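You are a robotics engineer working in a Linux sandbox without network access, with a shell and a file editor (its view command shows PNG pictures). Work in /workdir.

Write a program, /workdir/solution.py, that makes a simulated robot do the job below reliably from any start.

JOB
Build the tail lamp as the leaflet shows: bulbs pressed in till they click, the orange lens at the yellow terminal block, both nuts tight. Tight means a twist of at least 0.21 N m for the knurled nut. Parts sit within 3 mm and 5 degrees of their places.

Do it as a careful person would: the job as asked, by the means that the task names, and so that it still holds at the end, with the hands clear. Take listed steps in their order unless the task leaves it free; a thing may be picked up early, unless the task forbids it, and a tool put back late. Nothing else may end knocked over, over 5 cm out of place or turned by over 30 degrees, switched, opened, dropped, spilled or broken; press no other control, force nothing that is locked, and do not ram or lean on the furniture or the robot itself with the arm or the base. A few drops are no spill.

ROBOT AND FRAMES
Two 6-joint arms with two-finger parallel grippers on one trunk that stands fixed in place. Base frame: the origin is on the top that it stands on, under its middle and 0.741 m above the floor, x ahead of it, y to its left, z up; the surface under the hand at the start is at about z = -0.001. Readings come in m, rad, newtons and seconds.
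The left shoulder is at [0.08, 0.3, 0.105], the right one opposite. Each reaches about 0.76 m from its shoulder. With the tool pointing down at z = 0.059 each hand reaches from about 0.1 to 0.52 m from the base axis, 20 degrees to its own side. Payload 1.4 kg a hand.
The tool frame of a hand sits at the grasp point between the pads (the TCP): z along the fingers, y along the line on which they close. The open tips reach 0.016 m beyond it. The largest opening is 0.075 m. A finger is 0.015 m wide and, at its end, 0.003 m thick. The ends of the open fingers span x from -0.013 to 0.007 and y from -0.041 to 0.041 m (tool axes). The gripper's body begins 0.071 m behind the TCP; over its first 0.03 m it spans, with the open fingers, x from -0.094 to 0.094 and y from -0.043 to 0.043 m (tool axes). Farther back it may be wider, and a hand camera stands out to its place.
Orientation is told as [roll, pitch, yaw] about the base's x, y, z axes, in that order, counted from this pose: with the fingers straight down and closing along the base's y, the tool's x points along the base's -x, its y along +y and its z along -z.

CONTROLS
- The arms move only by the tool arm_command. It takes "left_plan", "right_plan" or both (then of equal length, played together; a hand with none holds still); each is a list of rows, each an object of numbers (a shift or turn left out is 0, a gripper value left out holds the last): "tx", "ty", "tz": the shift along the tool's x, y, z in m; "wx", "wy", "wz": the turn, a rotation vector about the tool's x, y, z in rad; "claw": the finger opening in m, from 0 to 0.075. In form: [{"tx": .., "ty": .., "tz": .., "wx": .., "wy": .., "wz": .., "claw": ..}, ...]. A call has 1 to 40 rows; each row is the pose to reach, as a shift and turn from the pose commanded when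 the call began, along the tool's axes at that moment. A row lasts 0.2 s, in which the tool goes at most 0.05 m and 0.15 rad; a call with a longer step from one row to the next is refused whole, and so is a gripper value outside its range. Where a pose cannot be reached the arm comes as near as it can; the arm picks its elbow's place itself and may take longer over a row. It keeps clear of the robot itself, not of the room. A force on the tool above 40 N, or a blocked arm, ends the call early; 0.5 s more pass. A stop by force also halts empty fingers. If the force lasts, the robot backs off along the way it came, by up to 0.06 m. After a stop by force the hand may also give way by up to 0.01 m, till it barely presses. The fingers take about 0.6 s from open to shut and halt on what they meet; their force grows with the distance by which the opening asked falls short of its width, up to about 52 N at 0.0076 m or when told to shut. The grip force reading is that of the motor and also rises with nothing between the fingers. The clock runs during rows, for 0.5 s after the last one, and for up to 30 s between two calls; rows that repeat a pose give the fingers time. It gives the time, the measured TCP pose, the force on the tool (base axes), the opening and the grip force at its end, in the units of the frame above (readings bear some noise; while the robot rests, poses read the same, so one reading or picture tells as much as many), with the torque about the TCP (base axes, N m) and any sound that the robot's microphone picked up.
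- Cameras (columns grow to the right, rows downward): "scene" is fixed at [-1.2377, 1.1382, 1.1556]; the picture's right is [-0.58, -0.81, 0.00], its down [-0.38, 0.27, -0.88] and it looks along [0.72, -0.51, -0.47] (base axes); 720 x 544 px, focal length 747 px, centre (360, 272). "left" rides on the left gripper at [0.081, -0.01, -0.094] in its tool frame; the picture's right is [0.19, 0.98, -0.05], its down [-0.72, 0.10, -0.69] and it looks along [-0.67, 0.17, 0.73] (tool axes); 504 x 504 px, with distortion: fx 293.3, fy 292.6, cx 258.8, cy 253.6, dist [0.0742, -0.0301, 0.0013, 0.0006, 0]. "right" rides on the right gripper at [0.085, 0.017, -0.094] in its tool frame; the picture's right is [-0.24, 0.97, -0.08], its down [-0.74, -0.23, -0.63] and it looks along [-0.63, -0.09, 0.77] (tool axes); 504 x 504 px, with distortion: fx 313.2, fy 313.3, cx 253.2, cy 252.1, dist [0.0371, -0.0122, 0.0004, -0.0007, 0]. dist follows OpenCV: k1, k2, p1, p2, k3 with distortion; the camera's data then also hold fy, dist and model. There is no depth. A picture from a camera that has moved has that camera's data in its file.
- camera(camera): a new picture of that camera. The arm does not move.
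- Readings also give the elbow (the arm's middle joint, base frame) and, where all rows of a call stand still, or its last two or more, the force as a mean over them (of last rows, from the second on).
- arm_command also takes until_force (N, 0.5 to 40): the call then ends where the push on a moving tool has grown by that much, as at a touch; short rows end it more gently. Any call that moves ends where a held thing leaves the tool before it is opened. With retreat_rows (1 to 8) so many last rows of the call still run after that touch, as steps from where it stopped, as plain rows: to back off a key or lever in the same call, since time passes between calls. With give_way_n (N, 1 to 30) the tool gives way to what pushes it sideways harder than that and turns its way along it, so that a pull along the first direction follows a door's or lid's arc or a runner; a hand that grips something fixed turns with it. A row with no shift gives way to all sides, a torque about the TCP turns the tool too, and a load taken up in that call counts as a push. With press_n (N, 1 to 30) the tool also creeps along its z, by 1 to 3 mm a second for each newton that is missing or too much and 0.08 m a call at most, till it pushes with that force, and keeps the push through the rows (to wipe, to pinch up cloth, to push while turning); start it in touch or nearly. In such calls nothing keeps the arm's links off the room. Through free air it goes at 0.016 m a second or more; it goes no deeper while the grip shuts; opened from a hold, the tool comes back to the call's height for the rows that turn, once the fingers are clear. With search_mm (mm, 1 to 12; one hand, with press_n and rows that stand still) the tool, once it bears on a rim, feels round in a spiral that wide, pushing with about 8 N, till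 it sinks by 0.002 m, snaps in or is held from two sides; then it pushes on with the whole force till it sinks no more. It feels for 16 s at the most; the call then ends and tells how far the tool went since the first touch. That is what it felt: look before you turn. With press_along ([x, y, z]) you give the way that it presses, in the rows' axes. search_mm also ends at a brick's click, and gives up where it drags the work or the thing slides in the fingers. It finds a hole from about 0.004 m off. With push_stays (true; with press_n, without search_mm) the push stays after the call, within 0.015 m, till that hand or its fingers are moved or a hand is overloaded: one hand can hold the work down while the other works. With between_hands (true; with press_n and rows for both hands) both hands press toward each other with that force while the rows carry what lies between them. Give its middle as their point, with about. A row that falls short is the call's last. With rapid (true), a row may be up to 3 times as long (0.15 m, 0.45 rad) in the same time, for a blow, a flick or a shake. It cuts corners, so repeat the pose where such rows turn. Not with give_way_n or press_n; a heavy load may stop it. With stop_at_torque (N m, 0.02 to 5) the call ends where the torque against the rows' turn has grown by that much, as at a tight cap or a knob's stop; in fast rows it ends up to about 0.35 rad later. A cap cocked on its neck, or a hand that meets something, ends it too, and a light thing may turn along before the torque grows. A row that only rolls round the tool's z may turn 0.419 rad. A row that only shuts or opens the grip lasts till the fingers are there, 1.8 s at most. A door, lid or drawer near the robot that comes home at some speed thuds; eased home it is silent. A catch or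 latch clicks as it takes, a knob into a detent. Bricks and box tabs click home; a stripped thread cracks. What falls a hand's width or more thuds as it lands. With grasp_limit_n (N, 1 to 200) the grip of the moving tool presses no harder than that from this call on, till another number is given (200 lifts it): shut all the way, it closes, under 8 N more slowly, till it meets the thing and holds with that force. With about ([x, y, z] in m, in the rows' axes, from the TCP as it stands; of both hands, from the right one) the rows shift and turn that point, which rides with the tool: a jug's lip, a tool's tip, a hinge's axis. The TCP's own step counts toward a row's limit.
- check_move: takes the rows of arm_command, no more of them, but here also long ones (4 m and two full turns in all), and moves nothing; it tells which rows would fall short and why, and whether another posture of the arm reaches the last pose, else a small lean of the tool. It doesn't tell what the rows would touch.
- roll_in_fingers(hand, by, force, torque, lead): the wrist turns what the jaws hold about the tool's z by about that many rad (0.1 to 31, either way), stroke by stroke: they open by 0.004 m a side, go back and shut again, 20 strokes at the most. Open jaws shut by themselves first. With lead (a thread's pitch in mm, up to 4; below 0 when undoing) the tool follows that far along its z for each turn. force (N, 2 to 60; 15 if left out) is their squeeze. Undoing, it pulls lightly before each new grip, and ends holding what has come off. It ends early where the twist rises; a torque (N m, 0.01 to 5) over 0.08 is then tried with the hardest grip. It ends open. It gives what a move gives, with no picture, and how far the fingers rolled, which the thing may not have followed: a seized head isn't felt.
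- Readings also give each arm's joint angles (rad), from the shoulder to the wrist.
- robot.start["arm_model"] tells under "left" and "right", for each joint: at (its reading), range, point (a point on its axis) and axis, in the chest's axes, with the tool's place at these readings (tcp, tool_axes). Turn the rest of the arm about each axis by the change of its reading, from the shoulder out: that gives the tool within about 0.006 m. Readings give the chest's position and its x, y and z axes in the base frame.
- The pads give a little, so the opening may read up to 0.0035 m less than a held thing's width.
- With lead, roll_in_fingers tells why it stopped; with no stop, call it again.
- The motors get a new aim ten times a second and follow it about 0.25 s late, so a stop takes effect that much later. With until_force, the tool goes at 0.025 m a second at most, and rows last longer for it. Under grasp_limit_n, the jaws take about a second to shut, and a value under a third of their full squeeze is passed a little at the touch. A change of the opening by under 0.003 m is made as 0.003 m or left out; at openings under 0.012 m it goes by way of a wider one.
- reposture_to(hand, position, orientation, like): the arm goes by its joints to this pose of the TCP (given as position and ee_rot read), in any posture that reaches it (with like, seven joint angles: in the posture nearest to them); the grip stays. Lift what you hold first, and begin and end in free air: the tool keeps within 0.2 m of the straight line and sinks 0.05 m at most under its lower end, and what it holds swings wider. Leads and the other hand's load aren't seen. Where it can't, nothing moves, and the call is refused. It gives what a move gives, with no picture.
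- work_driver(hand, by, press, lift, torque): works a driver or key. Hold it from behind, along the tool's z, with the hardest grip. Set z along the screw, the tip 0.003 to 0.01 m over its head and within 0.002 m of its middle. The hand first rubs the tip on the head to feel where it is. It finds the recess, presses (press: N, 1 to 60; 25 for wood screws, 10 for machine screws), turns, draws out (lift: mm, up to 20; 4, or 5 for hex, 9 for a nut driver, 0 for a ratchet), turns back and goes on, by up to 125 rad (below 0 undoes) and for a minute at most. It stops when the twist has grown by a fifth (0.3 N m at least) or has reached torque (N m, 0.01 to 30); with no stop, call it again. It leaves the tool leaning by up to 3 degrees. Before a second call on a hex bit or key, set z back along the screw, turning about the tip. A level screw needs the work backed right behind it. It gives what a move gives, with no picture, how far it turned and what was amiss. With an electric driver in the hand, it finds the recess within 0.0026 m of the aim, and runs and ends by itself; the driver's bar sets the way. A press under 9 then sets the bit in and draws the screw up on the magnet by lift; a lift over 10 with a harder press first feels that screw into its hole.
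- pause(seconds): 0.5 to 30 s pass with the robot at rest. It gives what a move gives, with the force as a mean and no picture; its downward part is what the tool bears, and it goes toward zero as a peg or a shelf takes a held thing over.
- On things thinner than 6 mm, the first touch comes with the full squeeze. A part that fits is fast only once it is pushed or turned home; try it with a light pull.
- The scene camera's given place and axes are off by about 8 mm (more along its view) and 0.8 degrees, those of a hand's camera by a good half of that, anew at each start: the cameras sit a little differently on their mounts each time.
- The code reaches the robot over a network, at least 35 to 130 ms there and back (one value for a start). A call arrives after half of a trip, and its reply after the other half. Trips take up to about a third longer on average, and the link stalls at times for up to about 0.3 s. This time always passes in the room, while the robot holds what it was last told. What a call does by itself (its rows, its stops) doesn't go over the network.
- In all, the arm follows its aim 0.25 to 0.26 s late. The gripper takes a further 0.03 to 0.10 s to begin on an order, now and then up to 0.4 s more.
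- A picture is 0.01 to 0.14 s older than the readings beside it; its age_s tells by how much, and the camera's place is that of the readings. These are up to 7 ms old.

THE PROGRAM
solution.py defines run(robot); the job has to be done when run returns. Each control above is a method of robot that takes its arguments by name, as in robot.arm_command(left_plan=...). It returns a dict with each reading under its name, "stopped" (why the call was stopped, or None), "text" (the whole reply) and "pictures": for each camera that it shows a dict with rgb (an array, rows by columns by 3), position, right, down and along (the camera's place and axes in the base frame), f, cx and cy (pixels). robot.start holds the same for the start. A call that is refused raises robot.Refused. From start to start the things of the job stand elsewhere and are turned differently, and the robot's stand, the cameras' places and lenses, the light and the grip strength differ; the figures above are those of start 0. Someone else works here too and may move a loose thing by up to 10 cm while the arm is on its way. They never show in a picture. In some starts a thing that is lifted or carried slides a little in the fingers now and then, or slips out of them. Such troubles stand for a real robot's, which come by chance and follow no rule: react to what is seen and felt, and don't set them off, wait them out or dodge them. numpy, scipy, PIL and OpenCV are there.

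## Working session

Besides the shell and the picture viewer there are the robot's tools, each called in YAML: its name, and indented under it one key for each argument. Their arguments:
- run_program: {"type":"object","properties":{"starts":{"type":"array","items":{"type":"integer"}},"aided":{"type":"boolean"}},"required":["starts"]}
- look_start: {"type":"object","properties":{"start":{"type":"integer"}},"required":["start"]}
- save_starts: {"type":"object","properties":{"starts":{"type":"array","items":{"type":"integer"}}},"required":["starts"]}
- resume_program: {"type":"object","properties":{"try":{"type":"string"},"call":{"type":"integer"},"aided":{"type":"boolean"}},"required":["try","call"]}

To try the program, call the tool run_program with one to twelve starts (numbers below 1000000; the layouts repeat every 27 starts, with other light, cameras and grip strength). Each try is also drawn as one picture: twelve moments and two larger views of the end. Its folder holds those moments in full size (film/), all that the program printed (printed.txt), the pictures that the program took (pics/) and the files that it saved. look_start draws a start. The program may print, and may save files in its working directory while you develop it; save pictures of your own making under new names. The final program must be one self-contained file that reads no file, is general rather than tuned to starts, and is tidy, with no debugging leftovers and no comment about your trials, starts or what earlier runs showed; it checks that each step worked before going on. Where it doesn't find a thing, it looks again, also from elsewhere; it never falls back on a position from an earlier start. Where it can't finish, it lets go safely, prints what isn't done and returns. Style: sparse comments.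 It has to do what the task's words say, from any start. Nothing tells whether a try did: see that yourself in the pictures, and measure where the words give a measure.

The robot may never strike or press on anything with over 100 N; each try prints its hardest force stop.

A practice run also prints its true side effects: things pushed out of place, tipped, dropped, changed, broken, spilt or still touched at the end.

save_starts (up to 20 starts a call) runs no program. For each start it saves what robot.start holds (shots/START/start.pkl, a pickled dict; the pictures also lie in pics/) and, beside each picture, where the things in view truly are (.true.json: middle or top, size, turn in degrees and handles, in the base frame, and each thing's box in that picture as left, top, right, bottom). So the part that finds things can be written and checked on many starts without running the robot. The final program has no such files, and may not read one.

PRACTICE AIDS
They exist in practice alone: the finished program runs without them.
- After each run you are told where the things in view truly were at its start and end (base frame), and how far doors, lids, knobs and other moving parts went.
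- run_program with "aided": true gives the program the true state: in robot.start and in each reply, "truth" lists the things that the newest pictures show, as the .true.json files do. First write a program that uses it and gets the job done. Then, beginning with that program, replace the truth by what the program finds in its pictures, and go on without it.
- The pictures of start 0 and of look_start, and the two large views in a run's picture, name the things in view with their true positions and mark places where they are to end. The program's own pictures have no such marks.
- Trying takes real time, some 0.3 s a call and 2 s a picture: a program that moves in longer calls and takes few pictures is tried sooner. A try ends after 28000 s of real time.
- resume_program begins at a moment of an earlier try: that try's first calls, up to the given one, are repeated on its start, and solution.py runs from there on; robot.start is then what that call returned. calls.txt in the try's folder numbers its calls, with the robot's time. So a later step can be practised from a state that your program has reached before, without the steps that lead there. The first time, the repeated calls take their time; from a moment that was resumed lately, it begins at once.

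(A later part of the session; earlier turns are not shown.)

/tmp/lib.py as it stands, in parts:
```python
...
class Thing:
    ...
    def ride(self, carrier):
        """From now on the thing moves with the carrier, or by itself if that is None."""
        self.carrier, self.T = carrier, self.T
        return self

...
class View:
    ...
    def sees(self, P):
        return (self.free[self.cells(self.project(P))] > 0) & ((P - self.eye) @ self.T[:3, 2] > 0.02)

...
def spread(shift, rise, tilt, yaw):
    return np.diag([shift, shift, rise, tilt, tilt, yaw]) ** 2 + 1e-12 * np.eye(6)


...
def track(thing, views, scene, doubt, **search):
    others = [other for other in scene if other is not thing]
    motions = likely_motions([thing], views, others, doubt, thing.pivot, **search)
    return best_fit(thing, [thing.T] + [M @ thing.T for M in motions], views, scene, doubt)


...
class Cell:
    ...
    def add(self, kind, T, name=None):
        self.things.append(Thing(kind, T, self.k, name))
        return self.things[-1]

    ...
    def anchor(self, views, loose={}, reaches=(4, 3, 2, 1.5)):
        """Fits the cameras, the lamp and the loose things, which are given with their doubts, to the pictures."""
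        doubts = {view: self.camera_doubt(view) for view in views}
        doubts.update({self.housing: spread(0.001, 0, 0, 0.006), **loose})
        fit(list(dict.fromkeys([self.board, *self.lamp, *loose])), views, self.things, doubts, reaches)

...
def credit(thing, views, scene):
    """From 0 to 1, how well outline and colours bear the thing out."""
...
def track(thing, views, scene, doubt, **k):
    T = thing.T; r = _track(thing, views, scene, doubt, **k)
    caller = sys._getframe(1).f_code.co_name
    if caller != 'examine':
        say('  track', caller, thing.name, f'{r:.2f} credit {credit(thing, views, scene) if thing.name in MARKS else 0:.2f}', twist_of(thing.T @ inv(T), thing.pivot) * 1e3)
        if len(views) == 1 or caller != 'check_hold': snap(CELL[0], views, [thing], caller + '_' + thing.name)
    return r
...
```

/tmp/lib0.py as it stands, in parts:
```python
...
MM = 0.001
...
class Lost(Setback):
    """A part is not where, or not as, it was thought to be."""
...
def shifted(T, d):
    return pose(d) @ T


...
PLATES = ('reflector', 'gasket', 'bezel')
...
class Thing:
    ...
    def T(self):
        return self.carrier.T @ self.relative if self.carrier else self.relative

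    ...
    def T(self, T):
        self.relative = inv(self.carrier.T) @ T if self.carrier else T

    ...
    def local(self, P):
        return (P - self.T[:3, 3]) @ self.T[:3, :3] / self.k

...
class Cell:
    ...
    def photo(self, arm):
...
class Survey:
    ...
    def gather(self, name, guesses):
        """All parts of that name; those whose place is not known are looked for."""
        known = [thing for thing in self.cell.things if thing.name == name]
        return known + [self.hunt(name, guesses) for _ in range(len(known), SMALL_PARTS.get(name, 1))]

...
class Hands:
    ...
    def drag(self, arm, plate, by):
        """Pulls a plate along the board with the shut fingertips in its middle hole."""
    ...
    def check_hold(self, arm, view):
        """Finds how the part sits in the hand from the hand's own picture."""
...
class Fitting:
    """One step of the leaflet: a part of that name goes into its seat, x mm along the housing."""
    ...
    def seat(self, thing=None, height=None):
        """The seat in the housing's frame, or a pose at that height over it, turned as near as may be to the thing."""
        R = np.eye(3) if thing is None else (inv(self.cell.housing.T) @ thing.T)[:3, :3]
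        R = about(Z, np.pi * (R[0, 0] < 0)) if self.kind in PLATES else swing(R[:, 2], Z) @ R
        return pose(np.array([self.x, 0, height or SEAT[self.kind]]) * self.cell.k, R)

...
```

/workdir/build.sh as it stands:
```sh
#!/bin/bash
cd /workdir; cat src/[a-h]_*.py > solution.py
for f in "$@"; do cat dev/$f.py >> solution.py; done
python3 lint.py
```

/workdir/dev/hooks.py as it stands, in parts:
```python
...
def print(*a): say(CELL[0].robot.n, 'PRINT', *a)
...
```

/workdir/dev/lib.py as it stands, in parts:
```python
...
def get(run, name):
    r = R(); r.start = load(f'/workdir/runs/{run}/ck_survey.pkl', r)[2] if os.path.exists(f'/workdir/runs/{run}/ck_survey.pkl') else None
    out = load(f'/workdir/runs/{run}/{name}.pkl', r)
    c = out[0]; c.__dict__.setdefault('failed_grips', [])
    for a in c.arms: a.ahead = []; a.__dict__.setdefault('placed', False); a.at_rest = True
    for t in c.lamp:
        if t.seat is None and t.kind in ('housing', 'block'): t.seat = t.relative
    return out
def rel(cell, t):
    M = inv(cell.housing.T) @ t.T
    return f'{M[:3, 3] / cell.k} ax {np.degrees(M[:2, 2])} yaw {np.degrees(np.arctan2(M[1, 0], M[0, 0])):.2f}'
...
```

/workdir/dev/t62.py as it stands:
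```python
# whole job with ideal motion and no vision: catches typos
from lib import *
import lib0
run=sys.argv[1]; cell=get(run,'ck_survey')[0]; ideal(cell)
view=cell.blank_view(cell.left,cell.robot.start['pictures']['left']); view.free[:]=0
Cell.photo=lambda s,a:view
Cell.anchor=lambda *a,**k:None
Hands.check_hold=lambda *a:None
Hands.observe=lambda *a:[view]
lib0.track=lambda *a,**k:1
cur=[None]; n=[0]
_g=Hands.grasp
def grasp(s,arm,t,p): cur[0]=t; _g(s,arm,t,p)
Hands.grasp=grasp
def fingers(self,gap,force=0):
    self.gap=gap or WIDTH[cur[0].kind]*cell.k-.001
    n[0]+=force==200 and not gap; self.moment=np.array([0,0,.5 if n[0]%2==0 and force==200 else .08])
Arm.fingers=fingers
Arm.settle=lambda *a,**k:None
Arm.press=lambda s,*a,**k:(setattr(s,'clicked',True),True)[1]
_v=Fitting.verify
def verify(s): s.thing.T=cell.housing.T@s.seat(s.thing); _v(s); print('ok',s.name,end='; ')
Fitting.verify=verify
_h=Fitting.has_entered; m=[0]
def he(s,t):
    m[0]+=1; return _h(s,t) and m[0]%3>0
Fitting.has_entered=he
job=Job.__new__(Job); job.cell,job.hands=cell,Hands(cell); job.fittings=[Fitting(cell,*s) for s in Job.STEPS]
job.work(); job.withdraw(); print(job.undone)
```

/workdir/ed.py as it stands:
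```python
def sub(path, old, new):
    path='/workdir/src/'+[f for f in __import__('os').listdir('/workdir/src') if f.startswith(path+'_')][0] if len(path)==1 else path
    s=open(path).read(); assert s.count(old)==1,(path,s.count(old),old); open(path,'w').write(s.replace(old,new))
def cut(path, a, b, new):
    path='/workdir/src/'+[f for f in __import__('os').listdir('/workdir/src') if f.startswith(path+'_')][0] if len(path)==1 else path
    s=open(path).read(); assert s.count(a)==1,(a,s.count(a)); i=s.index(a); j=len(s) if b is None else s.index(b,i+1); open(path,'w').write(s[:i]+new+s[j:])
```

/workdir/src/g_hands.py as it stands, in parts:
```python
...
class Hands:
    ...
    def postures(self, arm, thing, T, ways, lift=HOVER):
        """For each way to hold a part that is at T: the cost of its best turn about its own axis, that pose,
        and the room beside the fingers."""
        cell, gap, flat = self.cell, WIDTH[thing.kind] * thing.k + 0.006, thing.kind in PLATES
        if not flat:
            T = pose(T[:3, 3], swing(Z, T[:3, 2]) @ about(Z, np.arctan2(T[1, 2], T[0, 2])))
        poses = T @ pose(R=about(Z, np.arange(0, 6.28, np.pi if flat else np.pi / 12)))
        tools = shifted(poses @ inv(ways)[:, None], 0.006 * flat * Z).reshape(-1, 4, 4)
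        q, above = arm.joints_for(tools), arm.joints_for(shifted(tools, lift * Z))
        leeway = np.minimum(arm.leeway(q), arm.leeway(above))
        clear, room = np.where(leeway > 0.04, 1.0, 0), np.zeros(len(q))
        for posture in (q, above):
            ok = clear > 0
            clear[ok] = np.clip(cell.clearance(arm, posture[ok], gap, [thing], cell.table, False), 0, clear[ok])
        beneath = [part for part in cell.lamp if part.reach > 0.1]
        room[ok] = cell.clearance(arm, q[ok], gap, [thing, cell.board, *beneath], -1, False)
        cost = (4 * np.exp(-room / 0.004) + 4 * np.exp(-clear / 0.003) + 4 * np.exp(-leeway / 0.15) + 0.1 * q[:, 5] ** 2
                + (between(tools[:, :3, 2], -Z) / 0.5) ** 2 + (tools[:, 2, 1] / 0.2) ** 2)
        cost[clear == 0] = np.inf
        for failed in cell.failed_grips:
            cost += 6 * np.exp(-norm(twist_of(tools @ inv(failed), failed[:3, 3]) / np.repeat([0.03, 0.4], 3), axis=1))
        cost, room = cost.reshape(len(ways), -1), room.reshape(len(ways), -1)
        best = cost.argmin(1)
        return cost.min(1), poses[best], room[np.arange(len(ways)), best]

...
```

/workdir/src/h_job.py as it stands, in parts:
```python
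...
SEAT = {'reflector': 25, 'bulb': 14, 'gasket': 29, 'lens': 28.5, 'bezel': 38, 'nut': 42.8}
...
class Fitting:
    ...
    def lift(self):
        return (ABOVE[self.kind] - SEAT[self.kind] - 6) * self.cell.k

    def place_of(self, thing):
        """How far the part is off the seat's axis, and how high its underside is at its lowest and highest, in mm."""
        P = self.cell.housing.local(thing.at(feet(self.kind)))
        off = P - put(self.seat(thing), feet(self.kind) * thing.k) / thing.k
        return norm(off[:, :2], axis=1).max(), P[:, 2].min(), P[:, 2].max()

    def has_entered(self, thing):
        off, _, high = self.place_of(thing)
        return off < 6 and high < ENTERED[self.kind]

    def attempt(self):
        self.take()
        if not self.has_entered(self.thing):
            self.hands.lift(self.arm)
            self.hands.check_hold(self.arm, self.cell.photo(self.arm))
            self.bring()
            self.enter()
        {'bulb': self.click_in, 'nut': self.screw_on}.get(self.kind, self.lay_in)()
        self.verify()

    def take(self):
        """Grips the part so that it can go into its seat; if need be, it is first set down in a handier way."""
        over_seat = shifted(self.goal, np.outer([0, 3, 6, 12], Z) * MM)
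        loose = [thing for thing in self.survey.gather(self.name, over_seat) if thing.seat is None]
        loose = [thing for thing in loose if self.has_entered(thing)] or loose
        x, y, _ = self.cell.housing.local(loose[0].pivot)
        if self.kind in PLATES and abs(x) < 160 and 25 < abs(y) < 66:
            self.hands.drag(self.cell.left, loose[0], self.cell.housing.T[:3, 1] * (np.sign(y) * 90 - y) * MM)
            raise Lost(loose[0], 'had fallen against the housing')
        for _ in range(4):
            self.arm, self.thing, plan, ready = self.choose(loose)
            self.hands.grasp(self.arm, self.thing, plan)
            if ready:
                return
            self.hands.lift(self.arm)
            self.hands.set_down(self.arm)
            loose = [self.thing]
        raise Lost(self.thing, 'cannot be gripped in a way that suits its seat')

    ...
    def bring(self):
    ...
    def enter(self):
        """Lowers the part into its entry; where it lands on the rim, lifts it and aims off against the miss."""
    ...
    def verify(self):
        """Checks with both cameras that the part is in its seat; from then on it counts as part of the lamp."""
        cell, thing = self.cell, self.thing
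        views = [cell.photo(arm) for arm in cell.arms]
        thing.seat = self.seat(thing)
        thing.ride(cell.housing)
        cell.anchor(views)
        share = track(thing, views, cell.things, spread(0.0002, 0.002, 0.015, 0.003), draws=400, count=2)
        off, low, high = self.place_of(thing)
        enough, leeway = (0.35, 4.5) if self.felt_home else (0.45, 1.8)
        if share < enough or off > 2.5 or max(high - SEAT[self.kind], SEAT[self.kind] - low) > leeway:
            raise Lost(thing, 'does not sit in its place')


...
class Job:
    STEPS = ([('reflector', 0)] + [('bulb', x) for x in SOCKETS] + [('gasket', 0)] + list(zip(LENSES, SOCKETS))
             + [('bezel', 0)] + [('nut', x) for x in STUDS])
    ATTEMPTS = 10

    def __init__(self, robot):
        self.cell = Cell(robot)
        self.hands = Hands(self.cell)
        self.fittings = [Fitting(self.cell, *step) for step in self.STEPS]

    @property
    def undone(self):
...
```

```bash
cd /workdir; python3 - <<'E'
from ed import *
cut('h', "    def attempt(self):", "        for _ in range(4):\n            self.arm, self.thing, plan", '''    def is_seated(self, thing, leeway=1.8):
        off, low, high = self.place_of(thing)
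        return off < 2.5 and max(high - SEAT[self.kind], SEAT[self.kind] - low) < leeway

    def attempt(self):
        loose = self.find()
        finish = {'bulb': self.click_in, 'nut': self.screw_on}
        if self.kind not in finish and self.is_seated(loose[0]):
            self.thing = loose[0]
            return self.verify()
        self.take(loose)
        if not self.has_entered(self.thing):
            self.hands.lift(self.arm)
            self.hands.check_hold(self.arm, self.cell.photo(self.arm))
            self.bring()
            self.enter()
        finish.get(self.kind, self.lay_in)()
        self.verify()

    def find(self):
        """The loose parts that may serve; one that is already in the seat's entry goes before all others."""
        over_seat = shifted(self.goal, np.outer([0, 3, 6, 12], Z) * MM)
        loose = [thing for thing in self.survey.gather(self.name, over_seat) if thing.seat is None]
        x, y, _ = self.cell.housing.local(loose[0].pivot)
        if self.kind in PLATES and abs(x) < 160 and 25 < abs(y) < 72:
            self.hands.drag(self.cell.left, loose[0], self.cell.housing.T[:3, 1] * (np.sign(y) * 92 - y) * MM)
            raise Lost(loose[0], 'had fallen against the housing')
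        return [thing for thing in loose if self.has_entered(thing)] or loose

    def take(self, loose):
        """Grips a part so that it can go into its seat; if need be, it is first set down in a handier way."""
''')
cut('h', "        off, low, high = self.place_of(thing)\n        enough, leeway", "            raise Lost(thing, 'does not sit", '''        enough, leeway = (0.35, 4.5) if self.felt_home else (0.45, 1.8)
        if share < enough or not self.is_seated(thing, leeway):
''')
sub('g', "beneath = [part for part in cell.lamp if part.reach > 0.1]", "beneath = cell.stack if cell.housing.local(T[:3, 3])[2] > 10 else []")
sub('h', "ATTEMPTS = 10", "ATTEMPTS = 12")
E
sed -n '/def is_seated/,/def choose/p' src/h_job.py; sed -n '/def verify/,/the job/p' src/h_job.py
```

```text
    def is_seated(self, thing, leeway=1.8):
        off, low, high = self.place_of(thing)
        return off < 2.5 and max(high - SEAT[self.kind], SEAT[self.kind] - low) < leeway

    def attempt(self):
        loose = self.find()
        finish = {'bulb': self.click_in, 'nut': self.screw_on}
        if self.kind not in finish and self.is_seated(loose[0]):
            self.thing = loose[0]
            return self.verify()
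        self.take(loose)
        if not self.has_entered(self.thing):
            self.hands.lift(self.arm)
            self.hands.check_hold(self.arm, self.cell.photo(self.arm))
            self.bring()
            self.enter()
        finish.get(self.kind, self.lay_in)()
        self.verify()

    def find(self):
        """The loose parts that may serve; one that is already in the seat's entry goes before all others."""
        over_seat = shifted(self.goal, np.outer([0, 3, 6, 12], Z) * MM)
        loose = [thing for thing in self.survey.gather(self.name, over_seat) if thing.seat is None]
        x, y, _ = self.cell.housing.local(loose[0].pivot)
        if self.kind in PLATES and abs(x) < 160 and 25 < abs(y) < 72:
            self.hands.drag(self.cell.left, loose[0], self.cell.housing.T[:3, 1] * (np.sign(y) * 92 - y) * MM)
            raise Lost(loose[0], 'had fallen against the housing')
        return [thing for thing in loose if self.has_entered(thing)] or loose

    def take(self, loose):
        """Grips a part so that it can go into its seat; if need be, it is first set down in a handier way."""
        for _ in range(4):
            self.arm, self.thing, plan, ready = self.choose(loose)
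            self.hands.grasp(self.arm, self.thing, plan)
            if ready:
                return
            self.hands.lift(self.arm)
            self.hands.set_down(self.arm)
            loose = [self.thing]
        raise Lost(self.thing, 'cannot be gripped in a way that suits its seat')

    def choose(self, loose):
    def verify(self):
        """Checks with both cameras that the part is in its seat; from then on it counts as part of the lamp."""
        cell, thing = self.cell, self.thing
        views = [cell.photo(arm) for arm in cell.arms]
        thing.seat = self.seat(thing)
        thing.ride(cell.housing)
        cell.anchor(views)
        share = track(thing, views, cell.things, spread(0.0002, 0.002, 0.015, 0.003), draws=400, count=2)
        enough, leeway = (0.35, 4.5) if self.felt_home else (0.45, 1.8)
        if share < enough or not self.is_seated(thing, leeway):
            raise Lost(thing, 'does not sit in its place')


# ---------------------------------------------------------------- the job
```

```bash
cd /workdir; for k in reflector gasket bezel "orange lens" "red lens" "white lens" bulb nut; do echo -n "$k: "; cat runs/0{38,39,40,41,45}_*/log.txt 2>/dev/null | grep "VERIFY $k" | sed "s/.*VERIFY $k //" | cut -d' ' -f1 | sort -n | head -12 | tr '\n' ' '; echo; done; cat dev/lib.py; ls runs/045_start187/*.pkl | head -20
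```

```text
reflector: 0.57 0.77 0.78 0.78 0.79 0.79 0.80 0.80 0.80 0.81 0.81 0.82 
gasket: 0.60 0.61 0.88 0.89 0.90 0.91 0.91 0.91 0.92 0.92 0.92 0.92 
bezel: 0.42 0.45 0.50 0.51 0.52 0.66 0.76 0.77 0.78 0.80 0.80 0.80 
orange lens: 0.64 0.75 0.77 0.79 0.81 0.81 0.83 0.83 0.84 0.84 0.84 0.85 
red lens: 0.43 0.70 0.73 0.73 0.77 0.77 0.77 0.77 0.78 0.79 0.80 0.81 
white lens: 0.77 0.83 0.83 0.83 0.83 0.83 0.85 0.85 0.85 0.85 0.86 0.86 
bulb: 0.54 0.63 0.64 0.64 0.66 0.67 0.67 0.68 0.68 0.68 0.69 0.71 
nut: 0.60 0.68 0.69 0.71 0.73 0.73 0.73 0.74 0.74 0.74 0.74 0.74 
import sys, subprocess, os
os.environ['OMP_NUM_THREADS']='1'
subprocess.run(['bash','-c','cat src/[a-h]_*.py dev/dbg.py > /tmp/lib0.py'],cwd='/workdir'); sys.path.insert(0,'/tmp')
from lib0 import *
class R:
    class Refused(Exception): pass
    def check_move(self, **k): return {'text': 'ok'}
def get(run, name):
    r = R(); r.start = load(f'/workdir/runs/{run}/ck_survey.pkl', r)[2] if os.path.exists(f'/workdir/runs/{run}/ck_survey.pkl') else None
    out = load(f'/workdir/runs/{run}/{name}.pkl', r)
    c = out[0]; c.__dict__.setdefault('failed_grips', [])
    for a in c.arms: a.ahead = []; a.__dict__.setdefault('placed', False); a.at_rest = True
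    for t in c.lamp:
        if t.seat is None and t.kind in ('housing', 'block'): t.seat = t.relative
    return out
def rel(cell, t):
    M = inv(cell.housing.T) @ t.T
    return f'{M[:3, 3] / cell.k} ax {np.degrees(M[:2, 2])} yaw {np.degrees(np.arctan2(M[1, 0], M[0, 0])):.2f}'
def ideal(cell):
    def send(self, aims, claw=None, **o):
        self.aim = np.array(aims[-1]); self.q = self.aim - self.bias
        if claw is not None: self.gap = claw
        if self.held: self.held.T = self.tool @ self.grip
        return True
    Arm.send = send
    Arm.trace = lambda self, path, claw=None, free=True, **o: self.send([path[-1] + self.bias], claw)
    Arm.fingers = lambda self, gap, force=0: setattr(self, 'gap', gap)
runs/045_start187/calls.pkl
runs/045_start187/ck_116.pkl
runs/045_start187/ck_137.pkl
runs/045_start187/ck_157.pkl
runs/045_start187/ck_179.pkl
runs/045_start187/ck_197.pkl
runs/045_start187/ck_220.pkl
runs/045_start187/ck_240.pkl
runs/045_start187/ck_285.pkl
runs/045_start187/ck_305.pkl
runs/045_start187/ck_331.pkl
runs/045_start187/ck_351.pkl
runs/045_start187/ck_370.pkl
runs/045_start187/ck_413.pkl
runs/045_start187/ck_434.pkl
runs/045_start187/ck_450.pkl
runs/045_start187/ck_476.pkl
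runs/045_start187/ck_492.pkl
runs/045_start187/ck_515.pkl
runs/045_start187/ck_562.pkl
```

```bash
cd /workdir; grep -H "VERIFY \(reflector\|gasket\|bezel\|.* lens\) 0.[3-6]" runs/0{38,39,40,41,45}_*/log.txt | cut -c1-150; cat smoke.py | head -60
```

```text
runs/039_start175/log.txt:377 VERIFY orange lens 0.64 [-56.39   0.71  28.53] ax [-0.45 -0.67] yaw 70.34
runs/039_start176/log.txt:382 VERIFY gasket 0.60 [-0.25 -0.34 29.08] ax [-0.    0.64] yaw 179.98
runs/039_start178/log.txt:117 VERIFY reflector 0.57 [ 0.02 -0.02 25.07] ax [-0.02 -0.19] yaw -179.85
runs/039_start180/log.txt:741 VERIFY bezel 0.66 [-0.06  0.12 40.58] ax [ 0.07 -5.5 ] yaw 179.95
runs/041_start186/log.txt:640 VERIFY bezel 0.42 [-0.54 -0.5  44.52] ax [0.07 3.37] yaw 179.54
runs/041_start186/log.txt:672 VERIFY bezel 0.51 [-0.04  0.28 43.48] ax [0.93 1.99] yaw -179.90
runs/041_start186/log.txt:711 VERIFY bezel 0.52 [ 0.05  0.03 43.14] ax [0.61 3.2 ] yaw -179.98
runs/041_start186/log.txt:745 VERIFY bezel 0.50 [-0.07 -0.3  42.16] ax [1.77 2.02] yaw 179.97
runs/041_start194/log.txt:745 VERIFY red lens 0.43 [-0.92 -0.37 31.03] ax [3.38 0.26] yaw 15.12
runs/041_start198/log.txt:618 VERIFY bezel 0.45 [-0.26 -0.54 45.35] ax [-1.67  4.55] yaw 179.69
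runs/045_start191/log.txt:419 VERIFY gasket 0.61 [-0.4   0.34 29.  ] ax [-0.03 -0.06] yaw -179.96
import runpy, pickle, os
os.makedirs('/tmp/smoke', exist_ok=True); os.chdir('/tmp/smoke'); open('log.txt','w')
class R:
    class Refused(Exception): pass
    start = pickle.load(open('/workdir/shots/1/start.pkl','rb'))
    def check_move(self, **k): return {'text': 'ok'}
    def arm_command(self, **k): raise self.Refused('smoke')
    camera = pause = arm_command
runpy.run_path('/workdir/solution.py')['run'](R())
print(open('log.txt').read()[-700:])
```

```bash
cd /workdir/dev; cat > t70.py <<'E'
from lib import *
import glob
for f in sorted(glob.glob('/workdir/runs/0[345]*/d0*_hunt.pkl')):
    run, name = f.split('/')[-2], f.split('/')[-1][:-4]
    if run.startswith(('051', '052')): continue
    try: c, views, nm, places, r = get(run, name)
    except Exception as e: continue
    if any(t.kind == 'reflector' for t in c.lamp): continue
    c.things = [t for t in c.things if t.kind != 'reflector']
    fi = Fitting(c, 'reflector', 0)
    t = c.add('reflector', fi.goal)
    if not views[-1].sees(t.pivot): continue
    t.seat = fi.seat(t); t.ride(c.housing)
    c.anchor(views[-1:])
    s = track(t, views[-1:], c.things, spread(0.0002, 0.002, 0.015, 0.003), draws=400, count=2)
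    print(run, name, f'{s:.2f}', fi.is_seated(t), f'{credit(t, views[-1:], c.things):.2f}', rel(c, t))
E
OMP_NUM_THREADS=1 timeout 500 python3 t70.py | head -40
```

```text
039_start176 d0115_hunt 0.25 False 0.39 [ 0.04 -0.02 23.28] ax [ 0.34 -0.02] yaw 0.00
048_start199 d0180_hunt 0.46 True 0.40 [ 0.37  0.22 24.26] ax [ 0.33 -3.11] yaw -0.05
048_start199 d0214_hunt 0.29 True 0.39 [ 0.1   0.35 26.2 ] ax [0.13 0.13] yaw 0.01
048_start199 d0243_hunt 0.40 True 0.39 [ 0.11  0.21 25.72] ax [-0.35 -0.14] yaw 0.01
048_start199 d0273_hunt 0.30 False 0.32 [ 0.07  0.29 26.64] ax [-0.65  0.01] yaw 0.03
048_start199 d0303_hunt 0.89 False 0.00 [ 0.14 -0.48 11.5 ] ax [ 0.91 -1.3 ] yaw 0.09
048_start199 d0332_hunt 0.32 False 0.32 [-0.01  0.36 26.35] ax [0.23 0.14] yaw 0.03
048_start199 d0361_hunt 0.31 True 0.28 [-0.19  0.01 24.04] ax [ 0.28 -1.73] yaw 0.07
048_start199 d0389_hunt 0.33 False 0.37 [-0.01 -0.84 26.47] ax [-0.19 -0.06] yaw 0.17
050_start199 d0214_hunt 0.35 False 0.44 [-0.05  0.42 26.66] ax [-0.41  0.07] yaw -0.00
050_start199 d0222_hunt 0.39 True 0.43 [ 0.47  0.32 26.09] ax [ 0.08 -0.04] yaw 0.06
050_start199 d0247_hunt 0.30 True 0.36 [ 0.    0.09 24.5 ] ax [ 0.19 -0.19] yaw 0.02
050_start199 d0264_hunt 0.68 True 0.69 [-0.28 -0.58 24.6 ] ax [0.28 0.12] yaw 0.09
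050_start199 d0281_hunt 0.68 False 0.52 [ 0.05 -1.73 26.57] ax [-0.35  0.47] yaw 0.00
050_start199 d0298_hunt 0.47 True 0.38 [-0.13 -0.53 24.93] ax [ 0.17 -0.02] yaw 0.04
050_start199 d0315_hunt 0.69 True 0.56 [ 0.06  0.01 25.99] ax [-0.23  1.85] yaw -0.16
050_start199 d0332_hunt 0.50 False 0.44 [ 0.38 -0.24 25.82] ax [-0.71 -1.89] yaw -0.30
050_start199 d0349_hunt 0.47 False 0.39 [ 0.4   0.51 27.31] ax [-0.4  -1.89] yaw -0.04
050_start199 d0366_hunt 0.58 True 0.54 [ 0.42  0.22 25.86] ax [-0.06 -1.47] yaw -0.03
050_start199 d0397_hunt 0.40 False 0.34 [ 0.36 -0.61 26.54] ax [-0.77  0.32] yaw 0.20
```

```bash
cd /workdir; ./build.sh dbg hooks r_p5; OMP_NUM_THREADS=1 python3 smoke.py; cd dev; OMP_NUM_THREADS=1 python3 t62.py 039_start179 | tail -5; cd ..; rm -rf src_053; cp -r src src_053
```

```text
2 PRINT Stopped: smoke.
3 PRINT While withdrawing: smoke.
4 PRINT While withdrawing: smoke.
5 PRINT While withdrawing: smoke.
6 PRINT While withdrawing: smoke.
6 PRINT Not fitted: reflector, bulb, bulb, bulb, gasket, orange lens, red lens, white lens, bezel, nut, nut.
cpu 0 rss 121

ok reflector; ok bulb; ok bulb; ok bulb; ok gasket; ok orange lens; ok red lens; ok white lens; ok bezel; ok nut; ok nut; []
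```

run_program:
  starts: [215,232,219,222,224,227,229,230]

```text
start 215: the program ran to its end; ended at 1399 s after 872 calls; force stops 0; side effects: none; picture: runs/053_start215/film.png
truly, at the start (base frame, m): lamp housing middle [0.272, 0.146, 0.027], turned -93.0 degrees; reflector plate middle [0.237, -0.29, 0.012], turned -93.0 degrees; cork gasket middle [0.325, -0.293, 0.013], turned 90.0 degrees; lamp bezel middle [0.407, -0.3, 0.012], turned 87.0 degrees; orange lens middle [0.375, 0.154, 0.014], turned -170.0 degrees; red lens middle [0.458, 0.22, 0.014], turned 37.0 degrees; white lens middle [0.359, 0.067, 0.014], turned -75.0 degrees; push-in bulb middle [0.331, 0.32, 0.018], turned -71.0 degrees; push-in bulb middle [0.411, 0.271, 0.01], turned 90.0 degrees; knurled nut middle [0.333, 0.375, 0.008], turned -42.0 degrees; knurled nut middle [0.432, 0.386, 0.008], turned 51.0 degrees; plate board middle [0.317, -0.295, 0.002], turned -93.0 degrees; lamp board middle [0.347, 0.21, 0.001], turned -93.0 degrees; tail lamp leaflet middle [0.623, -0.039, 0.125], turned -92.0 degrees
truly, at the end (base frame, m): lamp housing middle [0.272, 0.146, 0.027], turned -94.0 degrees; reflector plate middle [0.28, 0.146, 0.026], turned -94.0 degrees; cork gasket middle [0.279, 0.145, 0.031], turned 86.0 degrees; lamp bezel middle [0.28, 0.145, 0.037], turned 86.0 degrees; orange lens middle [0.282, 0.2, 0.042], turned -170.0 degrees; red lens middle [0.279, 0.145, 0.042], turned -33.0 degrees; white lens middle [0.276, 0.091, 0.042], turned -114.0 degrees; knurled nut middle [0.286, 0.254, 0.049], turned -109.0 degrees; knurled nut middle [0.273, 0.037, 0.049], turned 145.0 degrees; plate board middle [0.318, -0.297, 0.002], turned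 -93.0 degrees; lamp board middle [0.347, 0.21, 0.001], turned -93.0 degrees; tail lamp leaflet middle [0.623, -0.039, 0.125], turned -92.0 degrees

start 232: the program ran to its end; ended at 1461 s after 1011 calls; force stops 0; side effects: none; picture: runs/053_start232/film.png
truly, at the start (base frame, m): lamp housing middle [0.224, 0.198, 0.028], turned -84.0 degrees; reflector plate middle [0.262, -0.24, 0.016], turned -84.0 degrees; cork gasket middle [0.343, -0.23, 0.017], turned 95.0 degrees; lamp bezel middle [0.442, -0.222, 0.018], turned 87.0 degrees; orange lens middle [0.355, 0.306, 0.016], turned 138.0 degrees; red lens middle [0.337, 0.104, 0.016], turned 4.0 degrees; white lens middle [0.339, 0.228, 0.016], turned 34.0 degrees; push-in bulb middle [0.298, 0.413, 0.012], turned 55.0 degrees; plate board middle [0.341, -0.231, 0.005], turned -84.0 degrees; lamp board middle [0.285, 0.271, 0.003], turned -84.0 degrees; tail lamp leaflet middle [0.596, 0.092, 0.128], turned -85.0 degrees
truly, at the end (base frame, m): lamp housing middle [0.224, 0.198, 0.028], turned -84.0 degrees; reflector plate middle [0.231, 0.198, 0.027], turned -84.0 degrees; cork gasket middle [0.231, 0.199, 0.032], turned 96.0 degrees; lamp bezel middle [0.231, 0.198, 0.038], turned 96.0 degrees; orange lens middle [0.225, 0.252, 0.042], turned 82.0 degrees; red lens middle [0.231, 0.199, 0.042], turned -20.0 degrees; white lens middle [0.237, 0.147, 0.042], turned 41.0 degrees; knurled nut middle [0.243, 0.094, 0.049], turned 94.0 degrees; plate board middle [0.341, -0.231, 0.005], turned -84.0 degrees; lamp board middle [0.285, 0.271, 0.003], turned -84.0 degrees; tail lamp leaflet middle [0.596, 0.092, 0.128], turned -85.0 degrees

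start 219: the program ran to its end; ended at 1266 s after 859 calls; force stops 0; side effects: none; picture: runs/053_start219/film.png
truly, at the start (base frame, m): lamp housing middle [0.206, 0.182, 0.028], turned -90.0 degrees; reflector plate middle [0.201, -0.254, 0.014], turned -90.0 degrees; cork gasket middle [0.285, -0.254, 0.015], turned 90.0 degrees; lamp bezel middle [0.365, -0.254, 0.013], turned 90.0 degrees; orange lens middle [0.323, 0.121, 0.015], turned 26.0 degrees; red lens middle [0.402, 0.272, 0.015], turned -96.0 degrees; white lens middle [0.33, 0.197, 0.015], turned -55.0 degrees; push-in bulb middle [0.225, 0.338, 0.019], turned -41.0 degrees; push-in bulb middle [0.309, 0.36, 0.011], turned 83.0 degrees; push-in bulb middle [0.393, 0.322, 0.011], turned 6.0 degrees; knurled nut middle [0.25, 0.416, 0.009], turned -108.0 degrees; knurled nut middle [0.401, 0.381, 0.009], turned -54.0 degrees; lamp board middle [0.278, 0.251, 0.002], turned -90.0 degrees; plate board middle [0.278, -0.254, 0.003], turned -90.0 degrees; tail lamp leaflet middle [0.567, 0.04, 0.126], turned -88.0 degrees
truly, at the end (base frame, m): lamp housing middle [0.206, 0.183, 0.028], turned -90.0 degrees; cork gasket middle [0.214, 0.182, 0.032], turned 90.0 degrees; lamp bezel middle [0.214, 0.183, 0.038], turned 90.0 degrees; orange lens middle [0.214, 0.237, 0.043], turned 68.0 degrees; red lens middle [0.213, 0.182, 0.043], turned -165.0 degrees; white lens middle [0.212, 0.128, 0.043], turned -106.0 degrees; knurled nut middle [0.214, 0.293, 0.05], turned 105.0 degrees; knurled nut middle [0.214, 0.072, 0.05], turned 103.0 degrees; plate board middle [0.278, -0.254, 0.003], turned -90.0 degrees; lamp board middle [0.278, 0.251, 0.002], turned -90.0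 degrees; tail lamp leaflet middle [0.567, 0.04, 0.126], turned -88.0 degrees

start 222: the program ran to its end; ended at 1279 s after 797 calls; force stops 0; side effects: none; picture: runs/053_start222/film.png
truly, at the start (base frame, m): lamp housing middle [0.245, 0.174, 0.032], turned -92.0 degrees; reflector plate middle [0.227, -0.259, 0.014], turned -92.0 degrees; cork gasket middle [0.311, -0.267, 0.015], turned 89.0 degrees; lamp bezel middle [0.394, -0.265, 0.013], turned 88.0 degrees; orange lens middle [0.358, 0.157, 0.018], turned -13.0 degrees; red lens middle [0.393, 0.276, 0.018], turned 5.0 degrees; white lens middle [0.344, 0.074, 0.018], turned 37.0 degrees; push-in bulb middle [0.242, 0.362, 0.022], turned 80.0 degrees; push-in bulb middle [0.309, 0.322, 0.014], turned -91.0 degrees; push-in bulb middle [0.423, 0.357, 0.013], turned 1.0 degrees; knurled nut middle [0.265, 0.409, 0.012], turned 22.0 degrees; knurled nut middle [0.451, 0.404, 0.012], turned 1.0 degrees; lamp board middle [0.323, 0.243, 0.004], turned -92.0 degrees; plate board middle [0.305, -0.262, 0.004], turned -92.0 degrees; tail lamp leaflet middle [0.605, 0.016, 0.128], turned -93.0 degrees
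truly, at the end (base frame, m): lamp housing middle [0.245, 0.174, 0.032], turned -92.0 degrees; reflector plate middle [0.254, 0.173, 0.03], turned -92.0 degrees; cork gasket middle [0.253, 0.173, 0.035], turned 88.0 degrees; lamp bezel middle [0.254, 0.173, 0.042], turned 88.0 degrees; orange lens middle [0.255, 0.231, 0.047], turned -13.0 degrees; red lens middle [0.253, 0.172, 0.047], turned -54.0 degrees; white lens middle [0.251, 0.116, 0.047], turned 16.0 degrees; knurled nut middle [0.258, 0.288, 0.055], turned 124.0 degrees; knurled nut middle [0.249, 0.058, 0.055], turned -152.0 degrees; plate board middle [0.305, -0.262, 0.004], turned -92.0 degrees; lamp board middle [0.323, 0.243, 0.004], turned -92.0 degrees; tail lamp leaflet middle [0.605, 0.016, 0.128], turned -93.0 degrees

start 224: the program ran to its end; ended at 1583 s after 1058 calls; force stops 0; side effects: none; picture: runs/053_start224/film.png
truly, at the start (base frame, m): lamp housing middle [0.217, 0.119, 0.03], turned -90.0 degrees; reflector plate middle [0.207, -0.318, 0.015], turned -90.0 degrees; cork gasket middle [0.291, -0.323, 0.016], turned -92.0 degrees; lamp bezel middle [0.372, -0.319, 0.014], turned 90.0 degrees; orange lens middle [0.315, 0.122, 0.017], turned -4.0 degrees; red lens middle [0.427, 0.229, 0.014], turned 137.0 degrees; white lens middle [0.327, 0.03, 0.017], turned -13.0 degrees; push-in bulb middle [0.289, 0.292, 0.021], turned 21.0 degrees; push-in bulb middle [0.338, 0.323, 0.013], turned 79.0 degrees; knurled nut middle [0.278, 0.347, 0.011], turned 155.0 degrees; knurled nut middle [0.428, 0.349, 0.004], turned 142.0 degrees; plate board middle [0.284, -0.319, 0.004], turned -90.0 degrees; lamp board middle [0.288, 0.186, 0.004], turned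 -90.0 degrees; tail lamp leaflet middle [0.576, -0.036, 0.129], turned -90.0 degrees
truly, at the end (base frame, m): lamp housing middle [0.217, 0.12, 0.03], turned -90.0 degrees; cork gasket middle [0.225, 0.12, 0.033], turned 90.0 degrees; lamp bezel middle [0.225, 0.12, 0.04], turned -90.0 degrees; orange lens middle [0.225, 0.174, 0.044], turned 2.0 degrees; red lens middle [0.225, 0.121, 0.044], turned 88.0 degrees; white lens middle [0.224, 0.068, 0.044], turned -44.0 degrees; knurled nut middle [0.224, 0.012, 0.052], turned -101.0 degrees; plate board middle [0.284, -0.319, 0.004], turned -90.0 degrees; lamp board middle [0.288, 0.186, 0.004], turned -90.0 degrees; tail lamp leaflet middle [0.576, -0.036, 0.129], turned -90.0 degrees

start 227: the program ran to its end; ended at 1256 s after 836 calls; force stops 0; side effects: none; picture: runs/053_start227/film.png
truly, at the start (base frame, m): lamp housing middle [0.245, 0.147, 0.037], turned -91.0 degrees; reflector plate middle [0.24, -0.283, 0.019], turned -91.0 degrees; cork gasket middle [0.319, -0.286, 0.02], turned 89.0 degrees; lamp bezel middle [0.4, -0.286, 0.018], turned 89.0 degrees; orange lens middle [0.45, 0.263, 0.022], turned -64.0 degrees; white lens middle [0.385, 0.136, 0.022], turned -15.0 degrees; push-in bulb middle [0.281, 0.377, 0.018], turned -20.0 degrees; push-in bulb middle [0.307, 0.315, 0.018], turned -29.0 degrees; push-in bulb middle [0.414, 0.343, 0.018], turned 106.0 degrees; knurled nut middle [0.224, 0.404, 0.016], turned 90.0 degrees; knurled nut middle [0.33, 0.394, 0.016], turned -97.0 degrees; plate board middle [0.315, -0.285, 0.008], turned -91.0 degrees; lamp board middle [0.324, 0.22, 0.008], turned -91.0 degrees; tail lamp leaflet middle [0.61, -0.019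, 0.131], turned -90.0 degrees
truly, at the end (base frame, m): lamp housing middle [0.245, 0.147, 0.037], turned -91.0 degrees; reflector plate middle [0.253, 0.146, 0.035], turned -91.0 degrees; cork gasket middle [0.253, 0.146, 0.04], turned 89.0 degrees; lamp bezel middle [0.254, 0.146, 0.048], turned 89.0 degrees; orange lens middle [0.256, 0.206, 0.052], turned -88.0 degrees; red lens middle [0.253, 0.146, 0.052], turned -70.0 degrees; white lens middle [0.252, 0.086, 0.052], turned -50.0 degrees; knurled nut middle [0.256, 0.266, 0.06], turned -22.0 degrees; knurled nut middle [0.251, 0.027, 0.06], turned 57.0 degrees; plate board middle [0.315, -0.285, 0.008], turned -91.0 degrees; lamp board middle [0.324, 0.22, 0.008], turned -91.0 degrees; tail lamp leaflet middle [0.61, -0.019, 0.131], turned -90.0 degrees

start 229: the program ran to its end; ended at 1282 s after 898 calls; force stops 0; side effects: none; picture: runs/053_start229/film.png
truly, at the start (base frame, m): lamp housing middle [0.255, 0.155, 0.03], turned -87.0 degrees; reflector plate middle [0.283, -0.275, 0.012], turned -87.0 degrees; cork gasket middle [0.362, -0.27, 0.013], turned 93.0 degrees; lamp bezel middle [0.44, -0.266, 0.011], turned 91.0 degrees; orange lens middle [0.343, 0.187, 0.016], turned 5.0 degrees; red lens middle [0.387, 0.084, 0.016], turned -134.0 degrees; white lens middle [0.43, 0.241, 0.016], turned -173.0 degrees; push-in bulb middle [0.299, 0.328, 0.011], turned -71.0 degrees; push-in bulb middle [0.321, 0.394, 0.011], turned -71.0 degrees; push-in bulb middle [0.362, 0.307, 0.011], turned 15.0 degrees; knurled nut middle [0.242, 0.425, 0.009], turned -170.0 degrees; knurled nut middle [0.42, 0.42, 0.009], turned -134.0 degrees; plate board middle [0.357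, -0.271, 0.001], turned -87.0 degrees; lamp board middle [0.329, 0.234, 0.001], turned -87.0 degrees; tail lamp leaflet middle [0.632, 0.05, 0.125], turned -87.0 degrees
truly, at the end (base frame, m): lamp housing middle [0.255, 0.155, 0.03], turned -87.0 degrees; reflector plate middle [0.262, 0.156, 0.028], turned -87.0 degrees; cork gasket middle [0.263, 0.156, 0.034], turned 93.0 degrees; lamp bezel middle [0.263, 0.154, 0.041], turned 93.0 degrees; orange lens middle [0.26, 0.215, 0.045], turned -4.0 degrees; red lens middle [0.263, 0.156, 0.045], turned -160.0 degrees; white lens middle [0.266, 0.096, 0.045], turned 136.0 degrees; knurled nut middle [0.257, 0.275, 0.054], turned 59.0 degrees; knurled nut middle [0.27, 0.036, 0.054], turned 99.0 degrees; plate board middle [0.357, -0.271, 0.001], turned -87.0 degrees; lamp board middle [0.329, 0.234, 0.001], turned -87.0 degrees; tail lamp leaflet middle [0.632, 0.05, 0.125], turned -87.0 degrees

start 230: the program ran to its end; ended at 1589 s after 1066 calls; force stops 0; side effects: none; picture: runs/053_start230/film.png
truly, at the start (base frame, m): lamp housing middle [0.204, 0.195, 0.033], turned -84.0 degrees; reflector plate middle [0.251, -0.239, 0.017], turned -84.0 degrees; cork gasket middle [0.326, -0.231, 0.018], turned 96.0 degrees; lamp bezel middle [0.402, -0.223, 0.016], turned 96.0 degrees; orange lens middle [0.301, 0.204, 0.02], turned -28.0 degrees; red lens middle [0.305, 0.308, 0.02], turned -59.0 degrees; white lens middle [0.317, 0.097, 0.02], turned 39.0 degrees; push-in bulb middle [0.245, 0.342, 0.016], turned -133.0 degrees; push-in bulb middle [0.361, 0.337, 0.016], turned 175.0 degrees; knurled nut middle [0.286, 0.415, 0.014], turned 82.0 degrees; plate board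 middle [0.321, -0.231, 0.007], turned -84.0 degrees; lamp board middle [0.269, 0.271, 0.007], turned -84.0 degrees; tail lamp leaflet middle [0.586, 0.092, 0.131], turned -84.0 degrees
truly, at the end (base frame, m): lamp housing middle [0.204, 0.195, 0.033], turned -84.0 degrees; reflector plate middle [0.212, 0.196, 0.032], turned -84.0 degrees; cork gasket middle [0.211, 0.196, 0.037], turned 96.0 degrees; lamp bezel middle [0.212, 0.196, 0.043], turned 96.0 degrees; orange lens middle [0.206, 0.251, 0.047], turned -19.0 degrees; red lens middle [0.211, 0.196, 0.047], turned -128.0 degrees; white lens middle [0.217, 0.142, 0.047], turned 17.0 degrees; knurled nut middle [0.201, 0.306, 0.055], turned -16.0 degrees; knurled nut middle [0.223, 0.086, 0.055], turned -63.0 degrees; plate board middle [0.321, -0.231, 0.007], turned -84.0 degrees; lamp board middle [0.269, 0.271, 0.007], turned -84.0 degrees; tail lamp leaflet middle [0.586, 0.092, 0.131], turned -84.0 degrees
```

```bash
cd /workdir; ./sm 053
```

```text
== 053_start215 steps 11 obs 34 cpu 85 rss 467
562 Setback: the bezel was stuck where it lay.
872 The tail lamp is built.
== 053_start219 steps 11 obs 31 cpu 88 rss 437
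859 The tail lamp is built.
== 053_start222 steps 11 obs 26 cpu 71 rss 445
797 The tail lamp is built.
== 053_start224 steps 11 obs 65 cpu 141 rss 453
333 Setback: the gasket has slipped.
334 'stopped in row 1 (right hand): the held thing left the tool
1058 The tail lamp is built.
== 053_start227 steps 11 obs 27 cpu 77 rss 470
836 The tail lamp is built.
== 053_start229 steps 11 obs 30 cpu 82 rss 437
898 The tail lamp is built.
== 053_start230 steps 11 obs 38 cpu 91 rss 457
1066 The tail lamp is built.
== 053_start232 steps 11 obs 42 cpu 84 rss 456
390 Setback: the orange lens is no longer where it was seen.
1011 The tail lamp is built.
```

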